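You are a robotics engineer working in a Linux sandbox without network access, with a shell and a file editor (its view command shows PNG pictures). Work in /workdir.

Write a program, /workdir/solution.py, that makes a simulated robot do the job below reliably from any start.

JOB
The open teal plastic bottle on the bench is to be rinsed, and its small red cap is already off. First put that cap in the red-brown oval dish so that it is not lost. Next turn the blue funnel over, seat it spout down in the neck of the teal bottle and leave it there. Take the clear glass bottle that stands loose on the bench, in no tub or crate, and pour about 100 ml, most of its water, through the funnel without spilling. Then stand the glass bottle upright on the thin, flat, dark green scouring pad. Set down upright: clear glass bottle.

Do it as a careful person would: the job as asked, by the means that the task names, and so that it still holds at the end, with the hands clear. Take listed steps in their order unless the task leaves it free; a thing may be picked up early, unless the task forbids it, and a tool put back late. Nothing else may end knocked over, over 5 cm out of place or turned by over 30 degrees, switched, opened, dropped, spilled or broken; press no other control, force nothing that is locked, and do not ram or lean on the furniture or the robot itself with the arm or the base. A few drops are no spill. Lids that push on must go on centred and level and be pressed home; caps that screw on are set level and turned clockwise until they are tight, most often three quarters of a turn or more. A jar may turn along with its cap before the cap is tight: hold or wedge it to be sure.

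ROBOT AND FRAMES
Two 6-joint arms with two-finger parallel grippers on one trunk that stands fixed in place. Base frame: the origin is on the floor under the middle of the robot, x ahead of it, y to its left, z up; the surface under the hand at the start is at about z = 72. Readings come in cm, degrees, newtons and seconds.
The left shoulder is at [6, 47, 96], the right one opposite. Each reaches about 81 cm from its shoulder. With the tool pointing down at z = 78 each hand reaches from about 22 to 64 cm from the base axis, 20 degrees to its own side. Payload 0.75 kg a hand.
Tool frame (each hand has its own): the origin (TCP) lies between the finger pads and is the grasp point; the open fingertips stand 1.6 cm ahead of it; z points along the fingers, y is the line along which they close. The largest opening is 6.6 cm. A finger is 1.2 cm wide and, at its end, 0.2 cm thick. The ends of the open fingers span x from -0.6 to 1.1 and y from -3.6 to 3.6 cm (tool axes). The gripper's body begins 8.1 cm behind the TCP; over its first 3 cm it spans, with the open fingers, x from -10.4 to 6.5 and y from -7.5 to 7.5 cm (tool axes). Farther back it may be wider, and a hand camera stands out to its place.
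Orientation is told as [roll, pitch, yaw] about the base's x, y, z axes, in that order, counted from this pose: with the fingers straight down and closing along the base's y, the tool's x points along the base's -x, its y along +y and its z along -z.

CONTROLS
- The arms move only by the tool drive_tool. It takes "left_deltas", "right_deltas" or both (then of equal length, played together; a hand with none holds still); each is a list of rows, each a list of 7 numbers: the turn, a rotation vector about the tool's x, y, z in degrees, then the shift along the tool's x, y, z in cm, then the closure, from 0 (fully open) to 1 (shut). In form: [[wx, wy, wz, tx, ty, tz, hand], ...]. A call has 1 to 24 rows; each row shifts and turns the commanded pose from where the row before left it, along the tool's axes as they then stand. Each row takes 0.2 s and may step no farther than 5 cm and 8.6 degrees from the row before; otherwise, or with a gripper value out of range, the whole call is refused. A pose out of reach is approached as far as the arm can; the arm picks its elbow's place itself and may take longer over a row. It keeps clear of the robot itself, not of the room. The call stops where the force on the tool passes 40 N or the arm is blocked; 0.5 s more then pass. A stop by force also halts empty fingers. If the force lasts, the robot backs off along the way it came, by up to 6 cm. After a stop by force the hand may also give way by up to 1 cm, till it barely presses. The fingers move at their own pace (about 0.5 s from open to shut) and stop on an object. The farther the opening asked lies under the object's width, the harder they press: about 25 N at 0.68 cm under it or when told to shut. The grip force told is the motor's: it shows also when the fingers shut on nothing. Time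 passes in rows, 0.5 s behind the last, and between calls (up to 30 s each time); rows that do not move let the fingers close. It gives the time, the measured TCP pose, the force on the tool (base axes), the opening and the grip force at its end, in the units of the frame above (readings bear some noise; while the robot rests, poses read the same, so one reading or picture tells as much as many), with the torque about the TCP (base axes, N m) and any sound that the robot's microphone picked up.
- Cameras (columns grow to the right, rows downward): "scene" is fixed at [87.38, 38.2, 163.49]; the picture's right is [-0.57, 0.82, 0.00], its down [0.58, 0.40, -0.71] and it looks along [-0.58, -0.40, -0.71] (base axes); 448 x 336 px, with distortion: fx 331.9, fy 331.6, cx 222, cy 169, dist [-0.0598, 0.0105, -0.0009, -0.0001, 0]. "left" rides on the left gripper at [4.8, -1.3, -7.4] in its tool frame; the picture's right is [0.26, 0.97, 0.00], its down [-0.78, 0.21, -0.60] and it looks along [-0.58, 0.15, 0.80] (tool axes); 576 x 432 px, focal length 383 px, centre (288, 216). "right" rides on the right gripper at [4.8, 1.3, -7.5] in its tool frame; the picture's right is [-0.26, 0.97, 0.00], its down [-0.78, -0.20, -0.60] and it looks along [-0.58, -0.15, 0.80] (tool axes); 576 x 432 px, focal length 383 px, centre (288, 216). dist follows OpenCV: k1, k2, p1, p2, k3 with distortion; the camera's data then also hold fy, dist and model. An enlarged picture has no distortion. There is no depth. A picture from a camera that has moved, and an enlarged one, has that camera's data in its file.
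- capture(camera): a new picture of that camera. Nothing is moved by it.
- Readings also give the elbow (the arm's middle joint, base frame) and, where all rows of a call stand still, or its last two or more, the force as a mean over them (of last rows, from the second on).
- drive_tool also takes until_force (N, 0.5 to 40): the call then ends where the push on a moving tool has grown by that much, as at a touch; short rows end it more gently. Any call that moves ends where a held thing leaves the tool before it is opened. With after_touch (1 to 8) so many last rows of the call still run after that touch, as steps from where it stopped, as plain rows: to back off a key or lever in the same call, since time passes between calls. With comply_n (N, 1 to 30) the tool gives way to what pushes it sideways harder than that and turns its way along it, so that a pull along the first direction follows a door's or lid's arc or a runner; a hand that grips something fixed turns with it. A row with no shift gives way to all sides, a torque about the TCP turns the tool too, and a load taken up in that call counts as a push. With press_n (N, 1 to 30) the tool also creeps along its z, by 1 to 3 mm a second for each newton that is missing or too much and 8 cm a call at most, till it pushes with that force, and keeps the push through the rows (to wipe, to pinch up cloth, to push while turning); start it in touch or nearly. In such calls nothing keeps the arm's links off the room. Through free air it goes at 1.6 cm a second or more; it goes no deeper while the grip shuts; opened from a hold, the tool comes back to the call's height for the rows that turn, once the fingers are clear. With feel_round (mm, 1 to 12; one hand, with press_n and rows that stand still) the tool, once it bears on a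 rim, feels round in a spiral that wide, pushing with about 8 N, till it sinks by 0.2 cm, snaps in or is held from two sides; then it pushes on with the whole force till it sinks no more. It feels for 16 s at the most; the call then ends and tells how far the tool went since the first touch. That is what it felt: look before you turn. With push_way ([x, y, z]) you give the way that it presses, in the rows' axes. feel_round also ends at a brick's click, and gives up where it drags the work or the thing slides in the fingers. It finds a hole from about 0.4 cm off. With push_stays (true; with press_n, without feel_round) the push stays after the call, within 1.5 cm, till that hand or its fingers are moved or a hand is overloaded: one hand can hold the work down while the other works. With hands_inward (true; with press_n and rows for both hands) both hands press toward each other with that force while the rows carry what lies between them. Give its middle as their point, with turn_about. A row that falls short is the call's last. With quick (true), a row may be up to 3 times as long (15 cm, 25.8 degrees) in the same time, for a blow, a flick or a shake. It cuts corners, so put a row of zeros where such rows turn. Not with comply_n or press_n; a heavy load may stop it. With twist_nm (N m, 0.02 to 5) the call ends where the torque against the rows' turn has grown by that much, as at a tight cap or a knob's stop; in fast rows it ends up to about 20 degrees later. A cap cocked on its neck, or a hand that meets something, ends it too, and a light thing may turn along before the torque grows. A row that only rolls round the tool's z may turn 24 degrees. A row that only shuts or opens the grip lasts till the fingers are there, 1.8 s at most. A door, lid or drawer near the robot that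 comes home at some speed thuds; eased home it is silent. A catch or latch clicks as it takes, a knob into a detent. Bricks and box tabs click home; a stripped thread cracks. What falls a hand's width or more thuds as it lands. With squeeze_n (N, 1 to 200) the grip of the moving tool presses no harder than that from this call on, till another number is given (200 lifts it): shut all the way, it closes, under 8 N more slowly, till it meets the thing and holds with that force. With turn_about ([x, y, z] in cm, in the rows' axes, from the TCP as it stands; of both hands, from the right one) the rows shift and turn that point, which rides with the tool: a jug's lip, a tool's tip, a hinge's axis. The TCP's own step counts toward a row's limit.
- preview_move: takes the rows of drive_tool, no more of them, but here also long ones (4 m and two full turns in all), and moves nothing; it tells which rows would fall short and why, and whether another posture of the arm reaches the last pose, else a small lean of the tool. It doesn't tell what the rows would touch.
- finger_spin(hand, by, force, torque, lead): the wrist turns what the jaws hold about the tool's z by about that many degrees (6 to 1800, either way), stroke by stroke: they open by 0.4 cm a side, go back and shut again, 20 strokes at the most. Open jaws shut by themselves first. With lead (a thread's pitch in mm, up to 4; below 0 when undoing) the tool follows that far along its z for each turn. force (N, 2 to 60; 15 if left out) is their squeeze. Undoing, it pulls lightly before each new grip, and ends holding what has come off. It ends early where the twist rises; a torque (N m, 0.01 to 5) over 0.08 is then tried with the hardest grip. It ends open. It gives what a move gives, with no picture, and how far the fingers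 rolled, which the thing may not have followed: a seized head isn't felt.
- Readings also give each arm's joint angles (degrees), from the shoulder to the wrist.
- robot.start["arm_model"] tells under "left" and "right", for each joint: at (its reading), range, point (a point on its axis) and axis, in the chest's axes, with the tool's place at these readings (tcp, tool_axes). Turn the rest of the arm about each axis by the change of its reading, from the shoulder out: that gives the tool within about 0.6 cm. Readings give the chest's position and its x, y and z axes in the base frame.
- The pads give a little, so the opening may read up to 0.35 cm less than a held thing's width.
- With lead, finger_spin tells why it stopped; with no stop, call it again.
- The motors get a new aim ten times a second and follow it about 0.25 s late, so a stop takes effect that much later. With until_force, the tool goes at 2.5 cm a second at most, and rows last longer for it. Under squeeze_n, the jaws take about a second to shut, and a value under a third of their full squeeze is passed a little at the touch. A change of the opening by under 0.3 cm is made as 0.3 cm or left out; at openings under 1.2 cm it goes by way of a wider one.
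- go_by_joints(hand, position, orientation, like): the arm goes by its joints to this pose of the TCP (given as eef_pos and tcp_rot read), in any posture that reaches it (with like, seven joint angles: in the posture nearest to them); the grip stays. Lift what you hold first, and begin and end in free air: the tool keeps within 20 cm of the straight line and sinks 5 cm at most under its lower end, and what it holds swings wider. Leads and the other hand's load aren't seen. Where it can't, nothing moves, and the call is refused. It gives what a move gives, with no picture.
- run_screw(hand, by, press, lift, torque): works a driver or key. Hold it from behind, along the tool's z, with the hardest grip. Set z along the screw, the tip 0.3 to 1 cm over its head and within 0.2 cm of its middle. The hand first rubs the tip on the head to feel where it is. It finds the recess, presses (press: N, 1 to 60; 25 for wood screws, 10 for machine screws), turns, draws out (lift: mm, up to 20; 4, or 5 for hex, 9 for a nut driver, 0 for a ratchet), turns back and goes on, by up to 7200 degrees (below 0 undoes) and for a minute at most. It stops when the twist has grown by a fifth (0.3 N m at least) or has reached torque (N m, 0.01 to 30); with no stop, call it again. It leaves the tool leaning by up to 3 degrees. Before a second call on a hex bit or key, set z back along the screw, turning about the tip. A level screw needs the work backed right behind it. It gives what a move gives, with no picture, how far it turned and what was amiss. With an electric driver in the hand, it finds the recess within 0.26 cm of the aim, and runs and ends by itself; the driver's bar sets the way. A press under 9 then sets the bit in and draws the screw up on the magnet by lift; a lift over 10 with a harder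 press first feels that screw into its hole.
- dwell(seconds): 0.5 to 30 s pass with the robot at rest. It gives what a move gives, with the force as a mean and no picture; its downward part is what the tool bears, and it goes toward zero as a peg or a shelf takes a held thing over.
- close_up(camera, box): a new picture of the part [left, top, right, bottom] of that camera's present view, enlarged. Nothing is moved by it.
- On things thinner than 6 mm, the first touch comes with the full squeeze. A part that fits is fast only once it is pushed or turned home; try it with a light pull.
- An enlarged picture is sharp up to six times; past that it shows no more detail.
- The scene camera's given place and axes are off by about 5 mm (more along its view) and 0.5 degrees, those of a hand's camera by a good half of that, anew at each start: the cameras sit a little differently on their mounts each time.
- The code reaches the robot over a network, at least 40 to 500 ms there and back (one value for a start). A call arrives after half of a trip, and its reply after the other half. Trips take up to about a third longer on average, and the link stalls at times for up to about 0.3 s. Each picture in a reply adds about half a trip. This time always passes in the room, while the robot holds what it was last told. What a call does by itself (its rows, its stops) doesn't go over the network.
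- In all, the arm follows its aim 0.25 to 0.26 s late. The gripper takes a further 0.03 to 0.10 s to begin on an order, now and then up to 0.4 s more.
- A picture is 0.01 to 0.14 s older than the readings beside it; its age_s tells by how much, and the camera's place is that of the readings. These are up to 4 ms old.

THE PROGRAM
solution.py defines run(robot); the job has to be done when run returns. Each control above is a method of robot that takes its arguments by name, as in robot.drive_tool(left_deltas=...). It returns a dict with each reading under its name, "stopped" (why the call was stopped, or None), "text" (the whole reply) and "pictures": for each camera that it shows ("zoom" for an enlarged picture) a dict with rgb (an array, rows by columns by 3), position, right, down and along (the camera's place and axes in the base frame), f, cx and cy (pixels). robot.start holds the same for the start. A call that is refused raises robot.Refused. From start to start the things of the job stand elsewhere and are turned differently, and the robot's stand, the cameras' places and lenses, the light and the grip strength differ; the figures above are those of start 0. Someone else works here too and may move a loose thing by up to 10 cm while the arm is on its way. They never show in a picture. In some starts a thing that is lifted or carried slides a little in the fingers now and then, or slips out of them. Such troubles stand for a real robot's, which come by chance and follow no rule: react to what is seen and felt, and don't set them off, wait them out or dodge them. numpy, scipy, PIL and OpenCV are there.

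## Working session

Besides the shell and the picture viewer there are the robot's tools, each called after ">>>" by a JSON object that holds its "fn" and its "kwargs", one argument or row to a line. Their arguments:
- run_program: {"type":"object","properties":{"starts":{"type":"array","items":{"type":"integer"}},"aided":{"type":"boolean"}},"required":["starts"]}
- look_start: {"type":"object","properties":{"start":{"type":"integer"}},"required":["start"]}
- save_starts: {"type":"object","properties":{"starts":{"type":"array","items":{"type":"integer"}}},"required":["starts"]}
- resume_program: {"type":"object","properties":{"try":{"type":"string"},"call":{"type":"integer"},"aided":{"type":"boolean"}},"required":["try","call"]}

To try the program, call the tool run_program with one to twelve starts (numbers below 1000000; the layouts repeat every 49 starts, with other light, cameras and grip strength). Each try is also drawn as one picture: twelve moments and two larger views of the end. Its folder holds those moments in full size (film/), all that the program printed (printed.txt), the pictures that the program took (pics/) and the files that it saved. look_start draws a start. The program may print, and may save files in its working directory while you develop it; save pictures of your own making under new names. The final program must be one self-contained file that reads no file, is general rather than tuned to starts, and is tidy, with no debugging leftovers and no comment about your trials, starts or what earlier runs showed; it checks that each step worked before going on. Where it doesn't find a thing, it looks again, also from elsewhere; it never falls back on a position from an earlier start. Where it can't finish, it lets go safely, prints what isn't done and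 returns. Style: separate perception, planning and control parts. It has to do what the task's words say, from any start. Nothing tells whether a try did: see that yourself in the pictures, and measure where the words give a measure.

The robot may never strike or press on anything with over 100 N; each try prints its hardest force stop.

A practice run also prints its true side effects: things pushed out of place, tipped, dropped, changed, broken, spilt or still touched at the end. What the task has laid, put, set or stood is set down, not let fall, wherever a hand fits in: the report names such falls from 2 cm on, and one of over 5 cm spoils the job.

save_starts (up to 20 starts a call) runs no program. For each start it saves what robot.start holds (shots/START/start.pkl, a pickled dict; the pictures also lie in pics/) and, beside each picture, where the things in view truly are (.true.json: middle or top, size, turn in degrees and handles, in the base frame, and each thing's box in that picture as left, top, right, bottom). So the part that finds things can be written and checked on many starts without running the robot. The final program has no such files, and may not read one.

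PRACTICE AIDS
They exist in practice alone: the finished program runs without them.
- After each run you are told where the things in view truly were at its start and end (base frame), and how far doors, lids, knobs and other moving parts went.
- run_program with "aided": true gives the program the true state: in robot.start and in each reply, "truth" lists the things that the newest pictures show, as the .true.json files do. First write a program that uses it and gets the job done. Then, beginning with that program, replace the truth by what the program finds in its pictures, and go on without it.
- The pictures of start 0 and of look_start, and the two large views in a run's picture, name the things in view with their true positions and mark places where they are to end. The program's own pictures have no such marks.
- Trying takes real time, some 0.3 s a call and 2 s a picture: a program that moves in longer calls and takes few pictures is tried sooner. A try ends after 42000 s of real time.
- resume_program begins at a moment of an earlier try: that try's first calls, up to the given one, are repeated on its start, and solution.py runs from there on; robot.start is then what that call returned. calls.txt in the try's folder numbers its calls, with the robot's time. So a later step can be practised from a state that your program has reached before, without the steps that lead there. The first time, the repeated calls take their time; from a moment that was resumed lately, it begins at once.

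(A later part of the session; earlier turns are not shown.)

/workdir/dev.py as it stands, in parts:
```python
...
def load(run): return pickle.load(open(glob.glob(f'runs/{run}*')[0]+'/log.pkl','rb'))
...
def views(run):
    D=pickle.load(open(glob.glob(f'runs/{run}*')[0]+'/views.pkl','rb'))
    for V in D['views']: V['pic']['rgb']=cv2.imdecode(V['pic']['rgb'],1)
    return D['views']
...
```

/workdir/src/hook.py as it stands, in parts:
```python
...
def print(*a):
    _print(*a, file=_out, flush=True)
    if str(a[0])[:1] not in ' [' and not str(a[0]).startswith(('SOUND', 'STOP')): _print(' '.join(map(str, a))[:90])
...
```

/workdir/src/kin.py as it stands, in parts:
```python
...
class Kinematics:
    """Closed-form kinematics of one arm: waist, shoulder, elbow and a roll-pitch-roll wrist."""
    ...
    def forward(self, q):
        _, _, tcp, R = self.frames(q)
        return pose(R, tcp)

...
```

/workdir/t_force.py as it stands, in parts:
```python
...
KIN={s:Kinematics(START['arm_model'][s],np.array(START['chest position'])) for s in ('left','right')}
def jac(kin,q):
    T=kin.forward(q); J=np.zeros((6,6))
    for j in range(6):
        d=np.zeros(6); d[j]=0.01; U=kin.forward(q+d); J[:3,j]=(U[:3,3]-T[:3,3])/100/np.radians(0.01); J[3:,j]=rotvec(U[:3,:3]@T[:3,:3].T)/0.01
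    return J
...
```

```bash
cd /workdir && cat src/job.py
```

```text
class Job(Station):
    """The four steps, and the handling that they share. A step may be begun anew at any point."""

    TO_POUR = 100.0

    def __init__(self, robot):
        super().__init__(robot)
        self.sources = {}  # where each thing was taken from
        self.put_by = {}  # which arm has left a thing at its goal
        self.gauge, self.water_left, self.water_wanted = Gauge(), None, None

    def close_in(self, arm, thing, grip, stations, leeway):
        """Approach in steps, each aimed by a new picture; returns the thing's pose, or None if it is not within `leeway`."""
        T = self.room.poses[thing]
        for k, (station, spread) in enumerate(zip(stations, (5.0, 1.6, 1.0, 1.0))):
            arm.glide(T @ shifted(grip, station), within=0.25 if k else 0.5)
            seen = track(self.hand_view(arm), thing, T, spread, tilt=2.0 if k else 4.0)
            if seen is None or distance(seen.T, T)[0] > leeway:
                return None
            T = seen.T
        arm.glide(T @ shifted(grip, stations[-1]))
        arm.glide(T @ grip, speed=0.8, stride=1.6)
        return T

    def pick(self, arm, errand):
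        thing = errand.thing
        for attempt in range(5):
            self.inspect(arm, thing)
            chosen = self.go(arm, lambda: self.planner[arm].plan_pick(errand))
            if chosen is None:
                raise Missed(f"there is no way to take the {thing.name} to the {errand.target.name}")
            outside = arm.pose
            T = self.close_in(arm, thing, *chosen, 7.0 if attempt else 4.0)
            if T is not None:
                arm.set_opening(0, squeeze_n=errand.squeeze)
                arm.wait(0.4)
                if errand.widths[0] < arm.gap < errand.widths[1]:
                    arm.load, arm.hold, arm.width = thing, centred(inverse(arm.pose) @ T), arm.gap
                    self.sources[thing] = T[:3, 3]
                    self.standing.remove(thing)
                    arm.shift(7 * UP, speed=0.6)
                    return
                arm.set_opening(Arm.OPENING)
            arm.glide(outside, within=1.0)
            if attempt:
                errand = errand._replace(grips=[(cost + 4 * (distance(grip, chosen[0])[1] < 25), grip, stations)
                                                for cost, grip, stations in errand.grips])
        raise Failed(f"the {thing.name} could not be picked up")

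    def fetch(self, errand):
        """Get a thing into a hand that can bring it to its goal; returns that arm."""
        takers = [getattr(self, side) for side in errand.sides]
        for _ in range(4):
            for arm in self.other:
                self.rest(arm)
            holder = next((arm for arm in self.other if arm.load), None)
            if holder in takers and self.planner[holder].plan_carry(errand):
                return holder
            plans = {arm: None if holder else self.planner[arm].plan_pick(errand) for arm in takers}
            costs = {arm: plans[arm].cost + 3 * rank for rank, arm in enumerate(takers) if plans[arm]}
            if costs:
                self.pick(min(costs, key=costs.get), errand)
            else:
                self.hand_over(errand, holder, takers)
        raise Failed(f"the {errand.thing.name} cannot be brought to the {errand.target.name}")

    def hand_over(self, errand, holder, takers):
        """Stand a thing that no hand can bring to its goal from where it is on a free spot from where one can."""
        for play, place, giver in product((3.0, 0.0), self.room.free_spots(errand.thing), [holder] if holder else self.other):
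            move = errand._replace(goal=apply(inverse(self.room.poses[errand.target]), place), ways=setting_ways(0), skip=[])
            plan = self.planner[giver].plan_carry(move) if holder else self.planner[giver].plan_pick(move)
            landings = place + ring(0, play, count=4 if play else 1)
            if plan and any(all(self.planner[arm].finding(errand.thing, p).plan_pick(errand) for p in landings) for arm in takers):
                if not holder:
                    self.pick(giver, move)
                return self.set_down(giver, place)
        if not holder:
            self.hunt(errand.thing)
        raise Missed(f"there is no way to bring the {errand.thing.name} to the {errand.target.name}")

    def carry(self, arm, errand):
        """Carry the load to the start of the best of its ways; returns that way's label."""
        self.rest(self.other[arm])
        label = self.go(arm, lambda: self.planner[arm].plan_carry(errand), speed=2.0)
        if label is None:
            raise Missed(f"the way to the {errand.target.name} is blocked")
        if arm.load is GLASS:
            self.look_at_glass(arm)
        return label

    def line_up(self, arm, errand):
        """Carry the load to its goal, and have the other hand measure how it lies there.

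        Returns the way's label and the sighting of the target."""
        tried = []
        for attempt in range(6):
            place = apply(self.room.poses[errand.target], errand.goal)
            label = self.carry(arm, errand)
            self.observe(arm, errand, tried)
            offset = self.relate(arm, errand)
            if offset is None:
                self.take_in(self.hand_view(self.other[arm]))
                self.take_in(self.scene_view())
            elif np.linalg.norm(apply(self.room.poses[errand.target], errand.goal) - place) < 6:
                if offset.pairs[0][1].view.hand or attempt > 2:
                    return label, offset.pairs[0][1]
        raise Failed(f"the {arm.load.name} cannot be lined up with the {errand.target.name}")

    def let_go(self, arm, *widths):
        arm.set_opening(*widths)
        self.room.put(arm.load, arm.pose @ arm.hold, 1.0)
        self.put_by[arm.load] = arm
        arm.load = None

    def back_away(self, arm):
        arm.shift(-9 * unit(arm.pose[:3, 2] * [1, 1, 0]), speed=1.0)

    def loose_again(self, thing, doubt=8.0):
        """Reckon with a thing on the bench, somewhere below where it last was."""
        self.room.riders.pop(BOTTLE if thing is FUNNEL else None, None)
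        self.room.put(thing, pose(np.eye(3), [*self.room.place(thing)[:2], BENCH]), doubt)
        self.standing.append(thing)
        del self.put_by[thing]

    def set_down(self, arm, place):
        """Stand the load at a place on the bench or, if there is no way there, straight below."""
        thing, planner = arm.load, self.planner[arm]
        self.rest(self.other[arm])
        rest = self.go(arm, lambda: planner.choose(planner.placings(place, setting_ways(0))), speed=2.0)
        if thing is GLASS:
            self.look_at_glass(arm)
        T = arm.pose @ arm.hold if rest is None else shifted(rest, place)
        arm.lower(shifted(T, (BENCH - 4 - T[2, 3]) * UP) @ inverse(arm.hold), 8)
        self.let_go(arm, *np.linspace(arm.gap + 0.4, Arm.OPENING, 4))
        self.loose_again(thing, 2.0)
        arm.shift(-9 * arm.pose[:3, 2], speed=1.0)

    def cap_into_dish(self):
        if CAP not in self.put_by:
            if CAP in self.standing:
                self.inspect(self.left, DISH)
            arm = self.fetch(CAP_TO_DISH)
            rest = self.carry(arm, CAP_TO_DISH)
            dish = track(self.hand_view(arm, past_load=True), DISH, self.room.poses[DISH], 3.0)
            if dish is None or distance(dish.T, self.room.poses[DISH])[0] > 4:
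                self.inspect(arm, DISH)
                raise Missed("the dish is not where it was")
            arm.glide(shifted(rest, dish.T[:3, 3] + 3 * UP) @ inverse(arm.hold), within=0.4)
            arm.glide(shifted(rest, dish.T[:3, 3]) @ inverse(arm.hold), speed=0.8, within=0.4)
            self.let_go(arm, 4.2, 5.0)
            arm.shift(10 * UP)
            arm.set_opening(Arm.OPENING)
        arm, tried = self.put_by[CAP], []
        for _ in range(4):
            view = self.hand_view(arm)
            dish = track(view, DISH, self.room.poses[DISH], 3.0)
            if dish and cap_in_dish(view, dish.T):
                return
            self.aim(arm, [self.room.place(DISH)], 24, 100, [DISH], tried)
        self.loose_again(CAP)
        raise Missed("the cap cannot be seen in the dish")

    def centre_spout(self, arm):
        """Bring the funnel upright and its tip over the neck; returns the offset that is left."""
        straighten = np.eye(3)
        for _ in range(6):
            tip, neck = apply(arm.pose @ arm.hold, TIP), apply(self.room.poses[BOTTLE], NECK)
            arm.glide(pose(straighten, neck + 3.5 * UP - straighten @ tip) @ arm.pose, speed=0.8, within=0.15)
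            offset = self.relate(arm, FUNNEL_TO_NECK)
            if offset is None:
                break
            funnel, bottle = offset.pairs[0]
            straighten = turn_onto(-funnel.T[:3, 2], bottle.T[:3, 2])
            if np.hypot(*offset.vector[:2]) < 0.5 and lean(straighten) < 5:
                return offset
        raise Missed("the funnel's spout is not over the neck")

    def insert_spout(self, arm):
        """Lower the spout into the neck. One view alone tells depth too poorly for that, so others are added as needed."""
        offset, tried = self.centre_spout(arm), [self.other[arm].pose]
        while parallax(offset) < 30 and len(tried) < 4 and self.observe(arm, FUNNEL_TO_NECK, tried, 18):
            offset = self.relate(arm, FUNNEL_TO_NECK, [seen.view for seen, _ in offset.pairs]) or offset
        above, (funnel, bottle) = arm.pose, offset.pairs[0]
        arm.glide(shifted(above, offset.vector + 2.8 * UP), speed=0.5, within=0.15)
        arm.glide(shifted(above, offset.vector + 0.2 * UP), speed=0.5, within=0.3, stride=1.0)
        if not (self.seen_again(FUNNEL, funnel, 0.85, (arm.pose - above)[:3, 3]) and self.seen_again(BOTTLE, bottle, 1.5)):
            arm.glide(shifted(above, 2 * UP), speed=0.6, within=1.0)
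            raise Missed("the funnel's spout has not gone into the neck")

    def seat_funnel(self):
        if FUNNEL not in self.put_by:
            arm = self.fetch(FUNNEL_TO_NECK)
            self.line_up(arm, FUNNEL_TO_NECK)
            self.insert_spout(arm)
            self.let_go(arm, *np.arange(arm.gap + 0.4, 4.8, 0.35))
            self.room.seat(FUNNEL, BOTTLE, SEAT)
            arm.shift(-1.5 * UP, speed=0.5)
            arm.set_opening(*np.linspace(5.0, Arm.OPENING, 5))
            self.back_away(arm)
        self.rest(self.put_by[FUNNEL])
        observer, tried = self.other[self.put_by[FUNNEL]], []
        for _ in range(3):
            found = self.measure(observer, (FUNNEL, self.room.poses[FUNNEL], TIP), (BOTTLE, self.room.poses[BOTTLE], NECK))
            if found and np.hypot(*found.vector[:2]) < 1.5 and found.vector[2] > 2.0:
                return
            self.aim(observer, [self.room.place(FUNNEL), self.room.place(FUNNEL) - 16 * UP], 35, 60, [BOTTLE, FUNNEL], tried)
        self.loose_again(FUNNEL)
        raise Missed("the funnel cannot be seen in the neck")

    def tip(self, yaw, tilt, roll=0.0, within=1.0):
        """Tip the glass bottle over the funnel to a true tilt."""
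        arm, back = self.right, turn([1, 0, 0], self.gauge.misread)
        as_read = shifted(tipped(yaw, tilt), self.room.place(FUNNEL)) @ pose(back, GLASS_GRIP - back @ GLASS_GRIP)
        arm.glide(rolled(as_read, roll) @ inverse(arm.hold), within=within, stride=8)

    def tip_back(self, yaw):
        for tilt in (76, 60, 30, 0):
            if tilt < lean(self.right.pose @ self.right.hold):
                self.tip(yaw, tilt)

    def watch_glass(self, yaw):
        """Look at the tipped glass bottle. If it has slid too far for pouring, stand it down to be taken anew."""
        look = self.look_at_glass(self.right)
        if glass_slide(self.right.hold) > 2.0:
            self.tip_back(yaw)
            self.set_down(self.right, self.sources[GLASS])
            raise Missed("the glass bottle has slid in the fingers")
        return look

    def measure_filling(self, yaw):
        """Tip the glass bottle as far as it goes without pouring, reading its water on the way."""
        looks = []
        for tilt in (38, 46, 54, 62, 68, 74, 78):
            self.tip(yaw, tilt)
            self.right.wait(1.0)
            looks.append(self.watch_glass(yaw))
        self.water_left = self.gauge.calibrate(looks, 95, 200)
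        if self.water_left is None:
            self.tip_back(yaw)
            raise Missed("the water in the glass bottle cannot be made out")
        self.water_wanted = max(self.water_left - self.TO_POUR, 8.0)

    def pour_round(self, yaw, peak):
        """Tip the glass bottle to a peak and back, and see what is left; where that cannot be seen, it is estimated."""
        before = self.water_left
        self.tip(yaw, 84, within=0.4)
        self.tip(yaw, peak)
        self.water_left -= max(0.6 * (before - self.water_wanted), 8)
        PROBE(self, 'peak')
        self.right.wait(2.5)
        self.tip(yaw, 78)
        for tilt, roll in ((79, -25), (83, -25), (81, -12)):
            self.tip(yaw, tilt, roll)
            self.right.wait(2.0)
            left = self.gauge.read(*self.watch_glass(yaw), max(0.4 * before - 15, 5), before + 12)
            if left is not None:
                self.water_left = min(left, before)
                return

    def pour(self):
        """A marble in the neck shuts the mouth when the bottle is tipped far, and frees it when it is tipped back: so pour in rounds."""
        yaw, funnel = self.line_up(self.fetch(GLASS_TO_FUNNEL), GLASS_TO_FUNNEL)
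        self.watch_glass(yaw)
        self.tip(yaw, 20)
        if self.water_left is None:
            self.measure_filling(yaw)
        else:
            for tilt in (50, 75):
                self.tip(yaw, tilt)
                self.watch_glass(yaw)
        peak = pouring_tilt(self.water_wanted + 42)
        while self.water_left > self.water_wanted + 5 and peak < 104 and self.seen_again(FUNNEL, funnel, 1.6):
            before = self.water_left
            self.pour_round(yaw, peak)
            stuck = before - self.water_left < 0.3 * (before - self.water_wanted)
            peak += np.clip((self.water_left - self.water_wanted) / 24, 0.4, 1.4) + 0.7 * stuck
        self.tip_back(yaw)
        PROBE(self, 'upright')
        if self.water_left > self.water_wanted + 12:
            raise Missed("too little water has come out")
        print(f"About {self.TO_POUR + self.water_wanted - self.water_left:.0f} ml are poured.")

    def stand_glass(self):
        if GLASS not in self.put_by:
            errand = GLASS_TO_PAD._replace(ways=standing_ways(self.room.poses[PAD][:3, 0]))
            arm = self.fetch(errand)
            rest, _ = self.line_up(arm, errand)

            def at(height):
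                return shifted(rest, apply(self.room.poses[PAD], PAD_TOP) + height * UP) @ inverse(arm.hold)

            arm.glide(at(3.5), within=0.4)
            self.look_at_glass(arm)
            self.relate(arm, errand)
            arm.glide(at(1.8), speed=0.6, within=0.4)
            arm.lower(at(-0.7), 8)
            self.let_go(arm, 5.4, 5.8, 6.2, Arm.OPENING)
            self.back_away(arm)
        arm, tried = self.put_by[GLASS], []
        for observer in (self.other[arm], arm, self.other[arm], arm):
            if tried:
                self.rest(self.other[observer])
                self.aim(observer, [self.room.place(PAD), self.room.place(PAD) + 6 * UP], 30, 75, [GLASS, PAD], tried)
            tried.append(observer.pose)
            found = self.measure(observer, (GLASS, self.room.poses[GLASS], FOOT), (PAD, self.room.poses[PAD], PAD_TOP))
            if found and np.all(np.abs(found.vector @ found.pairs[0][1].T[:3, :2]) < (3.8, 2.2)):
                self.rest(self.other[arm])
                self.rest(arm)
                return
        self.loose_again(GLASS)
        raise Missed("the glass bottle cannot be seen standing on the pad")

    def recover(self, trouble):
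        """Get the hand whose move went wrong into free air, with the glass bottle upright."""
        arm = trouble.arm
        if isinstance(trouble, Dropped):
            thing = arm.load
            self.let_go(arm, Arm.OPENING)
            self.loose_again(thing)
        if arm.load is None:
            arm.set_opening(Arm.OPENING)
            arm.shift(-8 * arm.pose[:3, 2], speed=1.0)
        else:
            right = turn_onto((arm.pose @ arm.hold)[:3, 2], UP) if arm.load is GLASS else np.eye(3)
            arm.glide(pose(right @ arm.pose[:3, :3], arm.pose[:3, 3] + 6 * UP), within=1.0)

    def attempt(self, action, *arguments):
        """Do something, and begin it anew after a mishap; True once it has worked."""
        for _ in range(7):
            try:
                action(*arguments)
                return True
            except Stopped as trouble:
                print(f"The {trouble.arm.side} arm stopped: {trouble}.")
                with suppress(Stopped, self.robot.Refused):
                    self.recover(trouble)
            except (Missed, self.robot.Refused) as trouble:
                print(f"Trying again: {trouble}.")
            except Failed as trouble:
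                print(f"Giving up: {trouble}.")
                break
        return False


def run(robot):
    job = Job(robot)
    steps = [(job.survey, "find the things"), (job.cap_into_dish, "put the cap in the dish"),
             (job.seat_funnel, "seat the funnel in the teal bottle"), (job.pour, "pour 100 ml through the funnel"),
             (job.stand_glass, "stand the glass bottle on the pad")]
    while steps and job.attempt(steps[0][0]):
        steps.pop(0)
    for arm in (job.left, job.right):
        if arm.load:
            job.attempt(job.set_down, arm, job.sources[arm.load])
    print("Not done: " + "; ".join(what for _, what in steps) + "." if steps else "The job is done.")
```

```bash
cd /workdir && cat ed.py t_force.py && ls runs | tail -30 && grep -h STOP runs/03[67]_*/trace.txt | cut -c1-260 | head -60
```

```text
def sub(f,a,b):
    s=open('/workdir/src/'+f).read(); assert s.count(a)==1,(f,a,s.count(a)); open('/workdir/src/'+f,'w').write(s.replace(a,b))
def between(f,a,b,new):
    s=open('/workdir/src/'+f).read(); i=s.index(a); j=s.index(b,i+1) if b else len(s); open('/workdir/src/'+f,'w').write(s[:i]+new+s[j:])
from dev import *
import glob
np.set_printoptions(precision=2,suppress=True,linewidth=200)
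START=pickle.load(open('shots/0/start.pkl','rb'))
KIN={s:Kinematics(START['arm_model'][s],np.array(START['chest position'])) for s in ('left','right')}
def jac(kin,q):
    T=kin.forward(q); J=np.zeros((6,6))
    for j in range(6):
        d=np.zeros(6); d[j]=0.01; U=kin.forward(q+d); J[:3,j]=(U[:3,3]-T[:3,3])/100/np.radians(0.01); J[3:,j]=rotvec(U[:3,:3]@T[:3,:3].T)/0.01
    return J
if __name__=='__main__':
  for f in sorted(glob.glob('runs/037_*/views.pkl')):
    L=pickle.load(open(f,'rb'))['extra']
    for side in KIN:
        rows=[(jac(KIN[side],np.array(l[2])[Kinematics.JOINTS]).T@np.r_[l[3],l[4]],np.linalg.norm(l[3]),l[2][3]) for l in L if l[1]==side and l[7]>6]
        t=np.array([r[0] for r in rows]); print(f[5:17],side,len(t),'tau 5%',np.percentile(t,5,0),'95%',np.percentile(t,95,0),'F max',max(r[1:] for r in rows))
031_start108
031_start110
031_start111
031_start112
031_start116
031_start127
031_start138
032_start116
033_start116
034_start116
035_start116
036_start100
036_start101
036_start102
036_start104
036_start105
036_start106
036_start107
036_start109
036_start111
036_start116
036_start127
036_start138
037_start101
037_start102
037_start105
037_start127
038_start102
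038_start105
038_start127
STOP 205 stopped in row 3 (right hand): the force on the tool changed by as much as was asked; the commanded pose now lies on the row's line, as far along as the tool got
STOP 138 stopped in row 5 (right hand): the force on the tool passed its limit at 40 N (the readings are from after the stop); the commanded pose is now the measured one
STOP 143 stopped in row 5 (right hand): the force on the tool passed its limit at 40 N (the readings are from after the stop); the commanded pose is now the measured one
STOP 144 stopped in row 2 (right hand): the force on the tool passed its limit at 40 N (the readings are from after the stop); the commanded pose is now the measured one
STOP 145 stopped in row 4 (right hand): the force on the tool passed its limit at 40 N (the readings are from after the stop); the commanded pose is now the measured one
STOP 147 stopped in row 5 (right hand): the force on the tool passed its limit at 40 N (the readings are from after the stop); the commanded pose is now the measured one
STOP 148 stopped in row 4 (right hand): the force on the tool passed its limit at 40 N (the readings are from after the stop); the commanded pose is now the measured one
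STOP 149 stopped in row 4 (right hand): the force on the tool passed its limit at 40 N (the readings are from after the stop); the commanded pose is now the measured one
STOP 152 stopped in row 4 (right hand): the force on the tool passed its limit at 40 N (the readings are from after the stop); the commanded pose is now the measured one
STOP 153 stopped in row 4 (right hand): the force on the tool passed its limit at 40 N (the readings are from after the stop); the commanded pose is now the measured one
STOP 154 stopped in row 4 (right hand): the force on the tool passed its limit at 40 N (the readings are from after the stop); the commanded pose is now the measured one
STOP 156 stopped in row 2 (right hand): the force on the tool passed its limit at 40 N (the readings are from after the stop); the commanded pose is now the measured one
STOP 159 stopped in row 7 (right hand): the force on the tool changed by as much as was asked; the commanded pose now lies on the row's line, as far along as the tool got
STOP 31 stopped in row 2 (left hand): the force on the tool passed its limit at 40 N (the readings are from after the stop); the commanded pose is now the measured one
STOP 58 stopped in row 2 (left hand): the force on the tool passed its limit at 40 N (the readings are from after the stop); the commanded pose is now the measured one
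STOP 89 stopped in row 1 (left hand): the force on the tool passed its limit at 40 N (the readings are from after the stop); the commanded pose is now the measured one
STOP 114 stopped in row 2 (left hand): the force on the tool passed its limit at 40 N (the readings are from after the stop); the commanded pose is now the measured one
STOP 139 stopped in row 2 (left hand): the force on the tool passed its limit at 40 N (the readings are from after the stop); the commanded pose is now the measured one
STOP 166 stopped in row 2 (left hand): the force on the tool passed its limit at 40 N (the readings are from after the stop); the commanded pose is now the measured one
STOP 224 stopped in row 2 (left hand): the force on the tool passed its limit at 40 N (the readings are from after the stop); the commanded pose is now the measured one
STOP 215 stopped in row 3 (right hand): the force on the tool changed by as much as was asked; the commanded pose now lies on the row's line, as far along as the tool got
STOP 215 stopped in row 3 (right hand): the force on the tool changed by as much as was asked; the commanded pose now lies on the row's line, as far along as the tool got
STOP 203 stopped in row 9 (right hand): the force on the tool changed by as much as was asked; the commanded pose now lies on the row's line, as far along as the tool got
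STOP 194 stopped in row 3 (right hand): the force on the tool changed by as much as was asked; the commanded pose now lies on the row's line, as far along as the tool got
STOP 212 stopped in row 2 (right hand): the force on the tool passed its limit at 40 N (the readings are from after the stop); the commanded pose is now the measured one
STOP 213 stopped in row 6 (right hand): the force on the tool passed its limit at 40 N (the readings are from after the stop); the commanded pose is now the measured one
STOP 215 stopped in row 8 (right hand): the force on the tool passed its limit at 40 N (the readings are from after the stop); the commanded pose is now the measured one
STOP 216 stopped in row 6 (right hand): the force on the tool passed its limit at 40 N (the readings are from after the stop); the commanded pose is now the measured one
STOP 217 stopped in row 9 (right hand): the force on the tool passed its limit at 40 N (the readings are from after the stop); the commanded pose is now the measured one
STOP 218 stopped in row 6 (right hand): the force on the tool passed its limit at 40 N (the readings are from after the stop); the commanded pose is now the measured one
STOP 219 stopped in row 8 (right hand): the force on the tool passed its limit at 40 N (the readings are from after the stop); the commanded pose is now the measured one
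STOP 220 stopped in row 5 (right hand): the force on the tool passed its limit at 40 N (the readings are from after the stop); the commanded pose is now the measured one
STOP 221 stopped in row 4 (right hand): the force on the tool passed its limit at 40 N (the readings are from after the stop); the commanded pose is now the measured one
STOP 237 stopped in row 7 (right hand): the force on the tool changed by as much as was asked; the commanded pose now lies on the row's line, as far along as the tool got
STOP 58 stopped in row 1 (left hand): the force on the tool passed its limit at 50 N (the readings are from after the stop); the commanded pose is now the measured one
STOP 133 stopped in row 6 (left hand): the force on the tool changed by as much as was asked; the commanded pose now lies on the row's line, as far along as the tool got
STOP 288 stopped in row 9 (right hand): the force on the tool changed by as much as was asked; the commanded pose now lies on the row's line, as far along as the tool got
STOP 134 stopped in row 5 (right hand): the force on the tool passed its limit at 40 ('right', [57.14, -11.16, 111.89], [-27.1, -8.6, -13.8], [20.4, 32.3, 0.0, 54.7, -117.7, -63.4, 104.4])
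STOP 136 stopped in row 5 (right hand): the force on the tool passed its limit at 40 ('right', [56.85, -11.39, 118.9], [-0.6, 0.8, -1.0], [19.7, 33.7, 0.0, 41.0, -118.5, -68.7, 115.2])
STOP 138 stopped in row 5 (right hand): the force on the tool passed its limit at 40 ('right', [56.94, -10.48, 113.58], [-27.5, -9.7, -15.5], [20.7, 34.1, 0.0, 48.9, -118.2, -66.2, 111.6])
STOP 140 stopped in row 5 (right hand): the force on the tool passed its limit at 40 ('right', [56.96, -10.67, 119.93], [-1.9, -0.7, -2.0], [20.5, 37.5, 0.0, 31.6, -121.3, -71.5, 121.0])
STOP 141 stopped in row 4 (right hand): the force on the tool passed its limit at 40 ('right', [57.63, -10.22, 115.41], [-33.9, -12.2, -17.9], [20.8, 38.2, 0.0, 37.7, -121.0, -70.0, 118.1])
STOP 142 stopped in row 4 (right hand): the force on the tool passed its limit at 40 ('right', [57.86, -9.89, 111.35], [-30.1, -9.9, -14.0], [21.1, 38.8, 0.0, 43.3, -121.0, -68.4, 115.6])
STOP 144 stopped in row 2 (right hand): the force on the tool passed its limit at 40 ('right', [58.26, -9.95, 113.7], [21.1, 8.2, 2.7], [20.9, 39.8, 0.0, 37.8, -121.0, -69.4, 116.9])
STOP 145 stopped in row 3 (right hand): the force on the tool passed its limit at 40 ('right', [58.35, -9.92, 111.65], [-33.3, -11.9, -15.8], [21.0, 40.1, 0.0, 40.3, -121.6, -69.0, 116.3])
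STOP 146 stopped in row 2 (right hand): the force on the tool passed its limit at 40 ('right', [58.73, -9.77, 112.21], [-2.1, -0.3, -2.7], [21.0, 41.8, 0.0, 36.3, -122.2, -69.9, 118.0])
STOP 147 stopped in row 4 (right hand): the force on the tool passed its limit at 40 ('right', [58.81, -9.64, 108.67], [-30.7, -12.0, -14.2], [21.1, 42.2, 0.0, 41.3, -121.8, -68.6, 115.8])
STOP 149 stopped in row 5 (right hand): the force on the tool passed its limit at 40 ('right', [59.46, -9.4, 111.2], [8.2, 3.1, 2.0], [20.9, 42.3, 0.0, 39.0, -118.8, -66.9, 113.0])
STOP 150 stopped in row 4 (right hand): the force on the tool passed its limit at 40 ('right', [59.28, -9.38, 108.15], [-33.8, -11.7, -12.9], [21.1, 42.6, 0.0, 42.8, -119.4, -66.5, 112.3])
STOP 153 stopped in row 7 (right hand): the force on the tool passed its limit at 40 ('right', [58.42, -12.17, 103.42], [-11.0, -5.5, -5.7], [18.3, 43.2, 0.0, 48.8, -118.8, -72.0, 99.1])
STOP 155 stopped in row 4 (right hand): the force on the tool passed its limit at 40 ('right', [58.66, -12.2, 105.97], [-6.0, -2.0, -2.8], [17.5, 42.9, 0.0, 47.1, -114.7, -72.8, 99.2])
STOP 156 stopped in row 7 (right hand): the force on the tool passed its limit at 40 ('right', [55.84, -15.21, 96.05], [-24.2, -9.2, -5.2], [15.2, 43.8, 0.0, 62.6, -114.2, -75.4, 84.0])
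STOP 157 stopped in row 6 (right hand): the force on the tool passed its limit at 40 ('right', [56.03, -15.29, 96.26], [-10.7, -3.2, -2.9], [14.8, 43.8, 0.0, 62.9, -112.7, -75.3, 82.8])
STOP 160 stopped in row 9 (right hand): the force on the tool changed by as much as  ('right', [41.38, -23.2, 87.85], [5.1, -0.3, -5.5], [8.1, 35.0, 0.0, 104.1, -110.3, -81.8, 40.9])
STOP 34 stopped in row 1 (left hand): the force on the tool passed its limit at 40  ('left', [31.93, -0.2, 73.66], [-1.9, 3.1, -0.1], [66.3, 53.0, 0.0, 69.9, -17.0, 55.7, -88.9])
STOP 205 stopped in row 9 (right hand): the force on the tool changed by as much as  ('right', [59.95, -12.04, 80.56], [4.4, 1.6, -0.4], [19.9, 57.0, 0.0, 75.5, -77.0, -48.0, 49.5])
STOP 220 stopped in row 1 (right hand): the force on the tool passed its limit at 40 ('right', [59.02, -5.05, 82.82], [2.8, 0.5, -3.7], [27.6, 56.7, 0.0, 69.1, -79.8, -39.9, 58.8])
STOP 221 stopped in row 6 (right hand): the force on the tool passed its limit at 40 ('right', [58.81, -5.25, 82.31], [-3.3, -1.9, -2.1], [27.6, 56.7, 0.0, 69.8, -80.0, -39.8, 59.4])
STOP 224 stopped in row 4 (right hand): the force on the tool changed by as much as  ('right', [58.7, -5.37, 81.74], [-1.6, -2.3, -0.9], [27.5, 57.1, 0.0, 69.8, -80.8, -39.6, 59.9])
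```

```bash
cd /workdir && cat rehearse.py reh.sh
```

```text
# offline kinematic rehearsal: rehearse.py LAYOUTS|all [v] [seed=N] [move] [err]
import pickle,sys,time,builtins
for _f in ('kin','cam','see','water','plan','ways','arm','look','job'): exec(compile(open(f'/workdir/src/{_f}.py').read(),_f,'exec'))
np.set_printoptions(precision=1,suppress=True,linewidth=170)
def PROBE(*a): pass
LAY=pickle.load(open('tmp/lay2.pkl','rb'))
for s,n,p in ((21,'oval dish',(33,20)),(22,'scouring pad',(66,-13.6)),(27,'glass bottle',(30,-35)),(30,'glass bottle',(33,-30)),(41,'scouring pad',(56,-8.6)),(44,'funnel',(55,12)),(44,'glass bottle',(35,-35))): LAY[s].setdefault(n,pose(about_z(90.),[*p,72]))
START=pickle.load(open('shots/0/start.pkl','rb'))
BLACK=np.zeros((432,576,3),np.uint8)
class Refused(Exception): pass
GRIPS={CAP:(2.3,3.5),FUNNEL:(8.7,1.5),GLASS:(7.8,5.3)}
class Fake:
    Refused=Refused
    def __init__(s,lay,rng,move):
        s.start=START; s.rng=rng; s.t=0; s.n=0
        s.world={t:lay[t.name].copy() for t in THINGS}
        class D: start=START
        s.arms={k:Arm(D,k) for k in ('left','right')}
        for a in s.arms.values(): a.command=a.pose.copy()
        pad=s.world[PAD][:2,3]
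        taken=np.zeros(Room.CELLS.shape[:2],np.uint8); s.low=taken.copy()
        for poly,m in (([(6.5,91.9),(-17.2,100),(-27.4,66.6),(-3.7,58.5)],taken),([(-5,-35.5),(-14,-75),(20,-80),(25,-41)],taken),([(12,-26),(12,28),(50,28),(50,-26)],s.low)):
            P=(np.array(poly)+pad-Room.CELLS[0,0,:2])/2; cv2.fillPoly(m,[np.round(P[:,::-1]).astype(np.int32)],1)
        s.taken=taken|s.low; s.room=Room(); s.room.set_clutter(taken); s.room.poses=s.world
        s.worst=np.full(5,99.); s.where=['']*5; s.short=0; s.seated=False; s.water=132.; s.skip=(); s.move=move; s.log=[]
    def reply(s):
        r={'time':s.t,'stopped':None,'text':''}
        for k,a in s.arms.items():
            r[k+'_eef_pos']=a.pose[:3,3]; r[k+'_tcp_rot']=Rotation.from_matrix(a.pose[:3,:3]@TOOL_DOWN).as_euler('xyz',degrees=True)
            q=np.zeros(7); q[Kinematics.JOINTS]=a.q; r[k+'_joint angles']=q; r[k+'_finger_gap']=a.gap
        return r
    def drive_tool(s,left_deltas=None,right_deltas=None,**o):
        k='left' if left_deltas else 'right'; a=s.arms[k]; b=s.arms['right' if left_deltas else 'left']; s.n+=1; qs=[]; stop=None; short=False
        for row in left_deltas or right_deltas:
            if np.linalg.norm(row[:3])>8.6 or np.linalg.norm(row[3:6])>5: raise Refused('row too long')
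            a.command=a.command@pose(from_rotvec(row[:3]),row[3:6]); s.t+=0.2
            q=a.kin.nearest(a.command,a.q,margin=-1.0)
            if q is None: s.short+=1; a.command=a.pose.copy(); short=True; qs.append(a.q); break
            else: a.q=np.clip(a.q,q-Arm.PLAY,q+Arm.PLAY); a.pose=a.kin.forward(a.q)
            want=6.6*(1-row[6])
            if a.load is None and row[6]==1.0:
                for t,(h,w) in GRIPS.items():
                    if np.linalg.norm(apply(s.world[t],h*UP)-a.pose[:3,3])<1.6: a.load,a.hold,a.width=t,inverse(a.pose)@s.world[t],w
            if a.load:
                s.world[a.load]=a.pose@a.hold
                if a.load is GLASS and lean(s.world[GLASS])>85:
                    up=s.world[GLASS][2,:3]; s.water=min(s.water,max(water_volume(up,up@OUTFLOW)+5,s.water-4))
                if want>a.width+0.2:
                    T=s.world[a.load]
                    if a.load is FUNNEL and T[2,2]<0: s.seated=True; s.world[FUNNEL]=s.world[BOTTLE]@SEAT
                    else: s.world[a.load]=pose(np.eye(3),[*T[:2,3],72.4])
                    s.log.append((k,a.load.name)); a.load=None
            a.gap=a.width if a.load else want; qs.append(a.q)
            if o.get('until_force') and a.load and s.world[a.load][2,3]<72.2: stop='force'; a.command=a.pose.copy(); break
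        tcp=a.pose[:3,3]
        skip=[t for t,(h,w) in GRIPS.items() if min(np.linalg.norm(apply(s.world[t],h*UP)-a.kin.forward(q)[:3,3]) for q in qs)<8]
        if a.load is CAP or CAP in skip and distance(s.world[CAP],s.world[DISH])[0]<4: skip.append(DISH)
        if (a.load is FUNNEL or FUNNEL in skip) and s.world[FUNNEL][2,2]<-0.9: skip.append(BOTTLE)
        g=Planner(a,b,s.room).gaps(np.array(qs),skip+[PAD])
        for i in range(5):
            if g[i]<s.worst[i]: s.worst[i]=g[i]; s.where[i]=f'{k[0]}:{STEP[0]}'
        s.t+=0.5
        if s.move and s.n>=s.move[1] and all(x.load is not s.move[0] for x in s.arms.values()) and not (s.seated and s.move[0] is FUNNEL):
            t=s.move[0]; s.move=None
            for _ in range(200):
                d=about_z(s.rng.uniform(0,360))[:,0]*s.rng.uniform(4,10); T=shifted(s.world[t],d); B=moved_balls(T,t.balls); O=s.room.balls([t]+([FUNNEL] if t is BOTTLE and s.seated else []))
                A=[arm_balls(x,x.q[None]) for x in s.arms.values()]; O=np.vstack([O]+[np.c_[c[0],r] for c,r in A])
                if (cdist(B[:,:3],O[:,:3])-O[:,3]-B[:,3:]).min()>2 and T[0,3]>23 and T[0,3]<s.world[PAD][0,3]+2 and s.room.clutter_gap(T[None,:3,3]).min()>12:
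                    s.world[t]=T
                    if t is BOTTLE and s.seated: s.world[FUNNEL]=T@SEAT
                    if t is DISH and distance(s.world[CAP],shifted(T,-d))[0]<4: s.world[CAP]=shifted(s.world[CAP],d)
                    s.log.append(('moved',t.name,s.n,d[:2].round(1).tolist())); break
        r=s.reply(); r['stopped']=stop; r['text']='out of reach'*short; return r
    def capture(s,camera):
        if camera=='scene': return {'pictures':{'scene':START['pictures']['scene']}}
        a=s.arms[camera]; F=a.pose@a.mount
        return {'pictures':{camera:dict(rgb=BLACK,position=F[:3,3],right=F[:3,0],down=F[:3,1],along=F[:3,2],f=383,cx=288,cy=216)}}
    def close_up(s,camera,box): return {'pictures':{'zoom':START['pictures']['scene']}}
    def sight(s,view,thing):
        T=s.world[thing]; P=thing.patches[0].outline(T,view.eye,40)[0]
        balls=s.room.balls([thing,PAD]+([DISH] if thing is CAP else []))
        for a in s.arms.values():
            if view.hand is None or a.side!=view.hand.side: c,r=arm_balls(a,a.q[None],False); balls=np.vstack([balls,np.c_[c[0],r*0.8]])
        ways=P-view.eye; al=np.clip((balls[:,:3]-view.eye)@ways.T/np.sum(ways**2,1),0,0.97)
        hid=np.any(np.linalg.norm(view.eye+al[...,None]*ways-balls[:,None,:3],axis=-1)<balls[:,3:]*0.9,0); sh=view.shows(P)
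        return Sighting(shifted(T,s.rng.normal(0,0.05,3)),view,0.95*np.sum(sh&~hid)/max(sh.sum(),1),sh.mean())
R=[None]; STEP=['']
def spot(view,thing,places):
    a=R[0].sight(view,thing)
    return a if a.support>0.65 and a.in_view>0.55 and a.T[2,3]<74 and np.linalg.norm(places-a.T[:3,3],axis=1).min()<2 and (view.hand or R[0].rng.random()<0.7) else None
def track(view,thing,T,spread,turns=None,tilt=4.0):
    a=R[0].sight(view,thing)
    return a if a.support>0.5 and a.in_view>0.12 and distance(a.T,T)[0]<1.5*spread and (view.hand or R[0].rng.random()<0.5) else None
def slid_glass(view,T): return T
def cap_in_dish(view,dish):
    a=R[0].sight(view,CAP); return a if a.in_view>0.8 and distance(a.T,dish)[0]<4 else None
def find_clutter(*a): return R[0].taken
Gauge.calibrate=lambda s,*a: 132.
Gauge.read=lambda s,*a: R[0].water
VERB='v' in sys.argv
def _trace(cls,name):
    f=getattr(cls,name)
    def g(self,*a,**k):
        old=STEP[0]; STEP[0]=name+''.join('/'+getattr(x,'thing',x).name.split()[0] for x in a if isinstance(x,(Thing,Errand)))
        if VERB: builtins.print(f'[{R[0].t:.0f}s c{R[0].n}]',name,*[getattr(x,'side',getattr(x,'name','')) for x in a])
        try: return f(self,*a,**k)
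        finally: STEP[0]=old
    setattr(cls,name,g)
for _n in ('survey','hunt','inspect','pick','close_in','cap_into_dish','seat_funnel','pour','stand_glass','line_up','recover','set_down','hand_over','rest','back_away','tip'):
    if _n!='tip' or not VERB: _trace(Job,_n)
_choose=Planner.choose; DEPTH=[0]
def _ch(self,options,skip=(),*a,**k):
    DEPTH[0]+=1; p=_choose(self,options,skip,*a,**k); DEPTH[0]-=1
    if VERB and (not DEPTH[0] or 'vv' in sys.argv): builtins.print('  '*DEPTH[0],' plan',self.arm.side,*(p and (round(float(p.cost),1),np.round(p.path[-1]),np.round(self.gaps(p.path[-1],skip),1)) or [None]))
    return p
Planner.choose=_ch
COSTS=[]
def _log(name):
    f=getattr(Planner,name)
    def g(self,e):
        p=f(self,e)
        if not DEPTH[0]: COSTS.append((name[5]+self.arm.side[0]+e.target.name[:2],p.cost if p else 99))
        return p
    setattr(Planner,name,g)
_log('plan_pick'); _log('plan_carry')
MSG=[]
def print(*a):
    MSG.append(' '.join(map(str,a)))
    if VERB: builtins.print(*a)
if __name__=='__main__':
  seed=next((int(a[5:]) for a in sys.argv if a.startswith('seed=')),0); bad=0
  for s in (range(49) if sys.argv[1]=='all' else range(*map(int,sys.argv[1].split(':'))) if ':' in sys.argv[1] else map(int,sys.argv[1].split(','))):
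    rng=np.random.default_rng(s+1000*seed); MSG.clear(); COSTS.clear(); t0=time.time()
    mv=None
    if 'move' in sys.argv:
        th=[CAP,DISH,FUNNEL,BOTTLE,GLASS,PAD][rng.integers(6)]; mv=(th,int(rng.uniform(*{CAP:(3,12),DISH:(3,25),FUNNEL:(3,45),BOTTLE:(3,62),GLASS:(3,100),PAD:(3,170)}[th])))
    r=R[0]=Fake(LAY[s],rng,mv); run(r)
    ok=MSG[-1]=='The job is done.'; bad+=not ok
    notes=[m for m in MSG[:-1] if not m.startswith('About')]
    tight=[f'{n} {g:.1f} {w}' for n,g,w,lim in zip(('things','arm','bench','stand','clutter'),r.worst,r.where,(1.0,2,-1,0.5,2)) if g<lim and (w!='r:tip' or g<0)]
    if 'costs' in sys.argv: builtins.print(s,*[f'{k} {v:.0f}' for k,v in dict(COSTS).items()])
    if not ok or notes or tight or r.short or 'q' not in sys.argv:
        builtins.print(f"{s:2d} {'ok ' if ok else 'BAD'} {r.t:.0f}s {''.join(l[0][0] for l in r.log)} {'short %d'%r.short if r.short else ''}",'; '.join(tight),*notes[:3],*[l for l in r.log if l[0]=='moved'],f'({time.time()-t0:.0f})',flush=True)
  builtins.print('bad',bad)
#!/bin/sh
cd /workdir; export OMP_NUM_THREADS=1
python rehearse.py 0:25 $* > tmp/r0.txt 2>&1 & python rehearse.py 25:49 $* > tmp/r1.txt 2>&1; wait; cat tmp/r0.txt tmp/r1.txt | cut -c1-260
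```

```bash
cd /workdir && cat > t_force2.py <<'EOF'
from t_force import *
for f in sorted(glob.glob('runs/03[78]_*/views.pkl')):
    L=pickle.load(open(f,'rb'))['extra']
    for side in KIN:
        rows=[(jac(KIN[side],np.array(l[2])[Kinematics.JOINTS]).T@np.r_[l[3],l[4]],l) for l in L if l[1]==side]
        t=np.array([r[0] for r in rows]); print(f[5:17],side,len(t),'tau 3%',np.percentile(t,3,0),'97%',np.percentile(t,97,0))
L=pickle.load(open('runs/037_start101/views.pkl','rb'))['extra']
for l in L:
    if l[1]=='right' and 110<l[0]<162:
        q=np.array(l[2])[Kinematics.JOINTS]; print(l[0],q,np.round(KIN['right'].forward(q)[:3,3]),np.array(l[3]),jac(KIN['right'],q).T@np.r_[l[3],l[4]],bool(l[5]),l[6])
EOF
python t_force2.py; grep -n "" runs/037_start101/trace.txt | sed -n '/pour/,$p' | cut -c1-200 | head -60
```

```text
037_start101 left 72 tau 3% [-2.13 -3.34 -4.36 -0.82 -3.12 -0.09] 97% [2.25 5.73 5.4  1.   3.64 0.1 ]
037_start101 right 57 tau 3% [-3.11 -0.92 -4.85 -2.01 -6.87 -0.1 ] 97% [5.87 5.88 7.01 1.37 5.12 0.09]
037_start102 left 120 tau 3% [ -2.28 -11.24  -6.11  -0.83  -4.06  -0.12] 97% [3.13 5.63 5.44 1.2  4.18 0.1 ]
037_start102 right 78 tau 3% [-2.16 -1.28 -4.29 -0.93 -4.07 -0.14] 97% [2.5  5.25 4.96 2.4  3.06 0.07]
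037_start105 left 84 tau 3% [-2.64 -3.18 -3.73 -0.91 -3.16 -0.1 ] 97% [2.34 5.94 5.01 0.87 3.48 0.1 ]
037_start105 right 77 tau 3% [-2.57 -2.12 -2.7  -1.51 -2.73 -0.14] 97% [2.82 7.65 5.63 1.   3.15 0.07]
037_start127 left 81 tau 3% [-1.86 -3.5  -4.62 -0.73 -2.98 -0.11] 97% [1.46 6.29 6.   0.69 4.07 0.1 ]
037_start127 right 93 tau 3% [-3.89 -1.32 -4.2  -1.07 -4.52 -0.18] 97% [3.28 6.87 5.42 2.61 3.76 0.1 ]
85:[211s c98] pour
86:  plan right 0.6 [  0. -11.  78.   0. 112.   0.] [29.3 46.  44.5 37.3 25.1] 0.0s
87:  plan right 6.4 [ -14.   40.  122. -101.  -72.   19.] [20.9 46.   4.4 15.5 13.7] 1.1s
88:[216s c99] pick right glass bottle
89:[216s c99] inspect right glass bottle
90:  plan right 0.8 [ 36. -17. 130.  -2.  53.   7.] [10.6 46.  22.3 15.7 30.8] 0.2s
91:  v27 c101 right spot glass bottle: [ 45.97 -23.72  73.7 ] ax [-0.07 -0.    1.  ] sup 0.77 vis 1.00 err [1.27 1.38]
92:  plan right 6.1 [-12.  41. 117. -99. -72.  23.] [20.  46.   4.4 17.8 11.7] 1.2s
93:  OFFPATH right [ 36. -16. 129.  -2.  53.   7.] -> [[36.0, -16.0, 129.0, -2.0, 53.0, 7.0], [-12.0, 41.0, 117.0, -99.0, -72.0, 23.0], [-12.0, 41.0, 117.0, -99.0, -72.0, 23.0]] got [ 16.   7. 124. -3
94:  plan right 5.4 [-12.  41. 117. -99. -72.  23.] [20.  46.   4.4 17.8 11.7] 1.2s
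95:[230s c103] close_in right glass bottle   
96:  v28 c105 right track glass bottle: [ 41.76 -23.92  73.61] ax [-0.01 -0.03  1.  ] sup 0.89 vis 0.77 
97:[233s c106] inspect right glass bottle
98:  plan right 1.4 [   7.    6.  104. -164.  -69.   91.] [11.3 46.  22.3 24.8 14.2] 0.2s
99:  v29 c108 right spot glass bottle: [ 40.31 -25.04  71.49] ax [ 0.05 -0.    1.  ] sup 0.68 vis 1.00 err [-4.39  0.06]
100:  v29 c108 right spot scouring pad: [ 55.53 -14.74  71.67] ax [0.11 0.06 0.99] sup 0.98 vis 0.76 err [-5.57 -1.14]
101:  plan right 4.6 [ -12.   46.  104. -119.  -83.   28.] [21.9 46.   4.4 19.6  9.3] 0.9s
102:[242s c109] close_in right glass bottle   
103:  v30 c111 right track glass bottle: [ 41.33 -24.25  73.56] ax [ 0.01 -0.03  1.  ] sup 0.90 vis 1.00 
104:  v31 c114 right track glass bottle: [ 41.57 -24.27  73.34] ax [ 0.01 -0.03  1.  ] sup 0.87 vis 1.00 
105:  v32 c117 right track glass bottle: [ 41.77 -24.15  73.25] ax [ 0.02 -0.03  1.  ] sup 0.80 vis 0.80 
106:  plan right 3.8 [  20.   30.   50. -117.  -66.  111.] [ 9.  46.  36.8 32.8 23.8] 0.1s
107:[268s c127] line_up right glass bottle
108:  plan right 3.8 [  20.   30.   50. -117.  -66.  111.] [ 9.  46.  36.8 32.8 23.8] 0.1s
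109:  v33 c129 in hand: [ 0.43 -0.   -0.52]
110:  plan left 1.6 [54. -3. 69.  4. 73. -6.] [21.7 28.8 49.1 39.2 18.6] 0.0s
111:  v34 c131 left track glass bottle: [ 59.28 -12.39 107.46] ax [-0.01 -0.05  1.  ] sup 0.88 vis 1.00 
112:  v34 c131 left track funnel: [ 41.11  -8.58 103.45] ax [ 0.02  0.02 -1.  ] sup 0.89 vis 0.71 
113:  v35 c132 scene track glass bottle: [ 58.11 -13.16 108.13] ax [-0.   -0.05  1.  ] sup 0.86 vis 1.00 
114:  v35 c132 scene track funnel: [ 40.18  -8.37 105.09] ax [-0.02  0.   -1.  ] sup 0.80 vis 1.00 
115:  OFFSET glass bottle -> funnel [-18.46   4.58  -8.46] expected [-16.58   3.28  -6.89]
116:  v36 c133 in hand: [ 0.39 -0.   -0.54]
117:STOP 134 stopped in row 5 (right hand): the force on the tool passed its limit at 40 ('right', [57.14, -11.16, 111.89], [-27.1, -8.6, -13.8], [20.4, 32.3, 0.0, 54.7, -117.7, -63.4, 104.4])
118:  OFFPATH right [  19.   32.   49. -118.  -67.  111.] -> [[22.0, 23.0, 63.0, -115.0, -58.0, 96.0], [24.0, 18.0, 74.0, -111.0, -50.0, 80.0]] got [  20.   32.   55. -118.  -63.  104.] off [0.  0.2] 
119:The right arm stopped: stopped in row 5 (right hand): the force on the tool passed its limit at 40 N (the readings are from after the stop); the commanded pose is now the measured one.
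120:[282s c134] recover 
121:STOP 136 stopped in row 5 (right hand): the force on the tool passed its limit at 40 ('right', [56.85, -11.39, 118.9], [-0.6, 0.8, -1.0], [19.7, 33.7, 0.0, 41.0, -118.5, -68.7, 115.2])
122:[286s c136] pour
123:  plan left 0.6 [  0. -11.  78.   0. 112.   0.] [46.  46.  44.5 37.3  8.5] 0.0s
124:  plan right 3.2 [  22.   26.   59. -116.  -62.  107.] [ 9.  46.  35.3 33.8 25. ] 0.1s
125:[291s c137] line_up right glass bottle
126:  plan right 3.2 [  22.   26.   59. -116.  -62.  107.] [ 9.  46.  35.3 33.8 25. ] 0.1s
127:STOP 138 stopped in row 5 (right hand): the force on the tool passed its limit at 40 ('right', [56.94, -10.48, 113.58], [-27.5, -9.7, -15.5], [20.7, 34.1, 0.0, 48.9, -118.2, -66.2, 111.6])
128:The right arm stopped: stopped in row 5 (right hand): the force on the tool passed its limit at 40 N (the readings are from after the stop); the commanded pose is now the measured one.
129:[293s c138] recover 
130:STOP 140 stopped in row 5 (right hand): the force on the tool passed its limit at 40 ('right', [56.96, -10.67, 119.93], [-1.9, -0.7, -2.0], [20.5, 37.5, 0.0, 31.6, -121.3, -71.5, 121.0])
131:[297s c140] pour
132:  plan right 3.3 [  22.   26.   59. -116.  -62.  107.] [ 9.  46.  35.3 33.8 25. ] 0.1s
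133:[297s c140] line_up right glass bottle
134:  plan right 3.3 [  22.   26.   59. -116.  -62.  107.] [ 9.  46.  35.3 33.8 25. ] 0.1s
135:STOP 141 stopped in row 4 (right hand): the force on the tool passed its limit at 40 ('right', [57.63, -10.22, 115.41], [-33.9, -12.2, -17.9], [20.8, 38.2, 0.0, 37.7, -121.0, -70.0, 118.1])
136:  OFFPATH right [  20.   38.   32. -121.  -72.  121.] -> [[20.0, 38.0, 32.0, -121.0, -72.0, 121.0], [22.0, 26.0, 59.0, -116.0, -62.0, 107.0], [22.0, 26.0, 59.0, -116.0, -62.0, 107.0]] got [  21.  
137:The right arm stopped: stopped in row 4 (right hand): the force on the tool passed its limit at 40 N (the readings are from after the stop); the commanded pose is now the measured one.
138:[298s c141] recover 
139:[298s c141] pour
140:  plan right 3.2 [  22.   26.   59. -116.  -62.  107.] [ 9.  46.  35.3 33.8 25. ] 0.1s
141:[298s c141] line_up right glass bottle
142:  plan right 3.2 [  22.   26.   59. -116.  -62.  107.] [ 9.  46.  35.3 33.8 25. ] 0.1s
143:STOP 142 stopped in row 4 (right hand): the force on the tool passed its limit at 40 ('right', [57.86, -9.89, 111.35], [-30.1, -9.9, -14.0], [21.1, 38.8, 0.0, 43.3, -121.0, -68.4, 115.6])
144:  OFFPATH right [  21.   38.   38. -121.  -70.  118.] -> [[21.0, 38.0, 38.0, -121.0, -70.0, 118.0], [22.0, 26.0, 59.0, -116.0, -62.0, 107.0], [22.0, 26.0, 59.0, -116.0, -62.0, 107.0]] got [  21.  Traceback (most recent call last):
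  File "/workdir/t_force2.py", line 6, in <module>
    t=np.array([r[0] for r in rows]); print(f[5:17],side,len(t),'tau 3%',np.percentile(t,3,0),'97%',np.percentile(t,97,0))
                                                                         ~~~~~~~~~~~~~^^^^^^^
    return _quantile_unchecked(
        a, q, axis, out, overwrite_input, method, keepdims, weights)
    return _ureduce(a,
                    func=_quantile_ureduce_func,
    ...<5 lines>...
                    overwrite_input=overwrite_input,
                    method=method)
    r = func(a, **kwargs)
    result = _quantile(arr,
                       quantiles=q,
    ...<2 lines>...
                       out=out,
                       weights=wgt)
    slices_having_nans = np.isnan(arr[-1, ...])
                                  ~~~^^^^^^^^^
IndexError: index -1 is out of bounds for axis 0 with size 0
```

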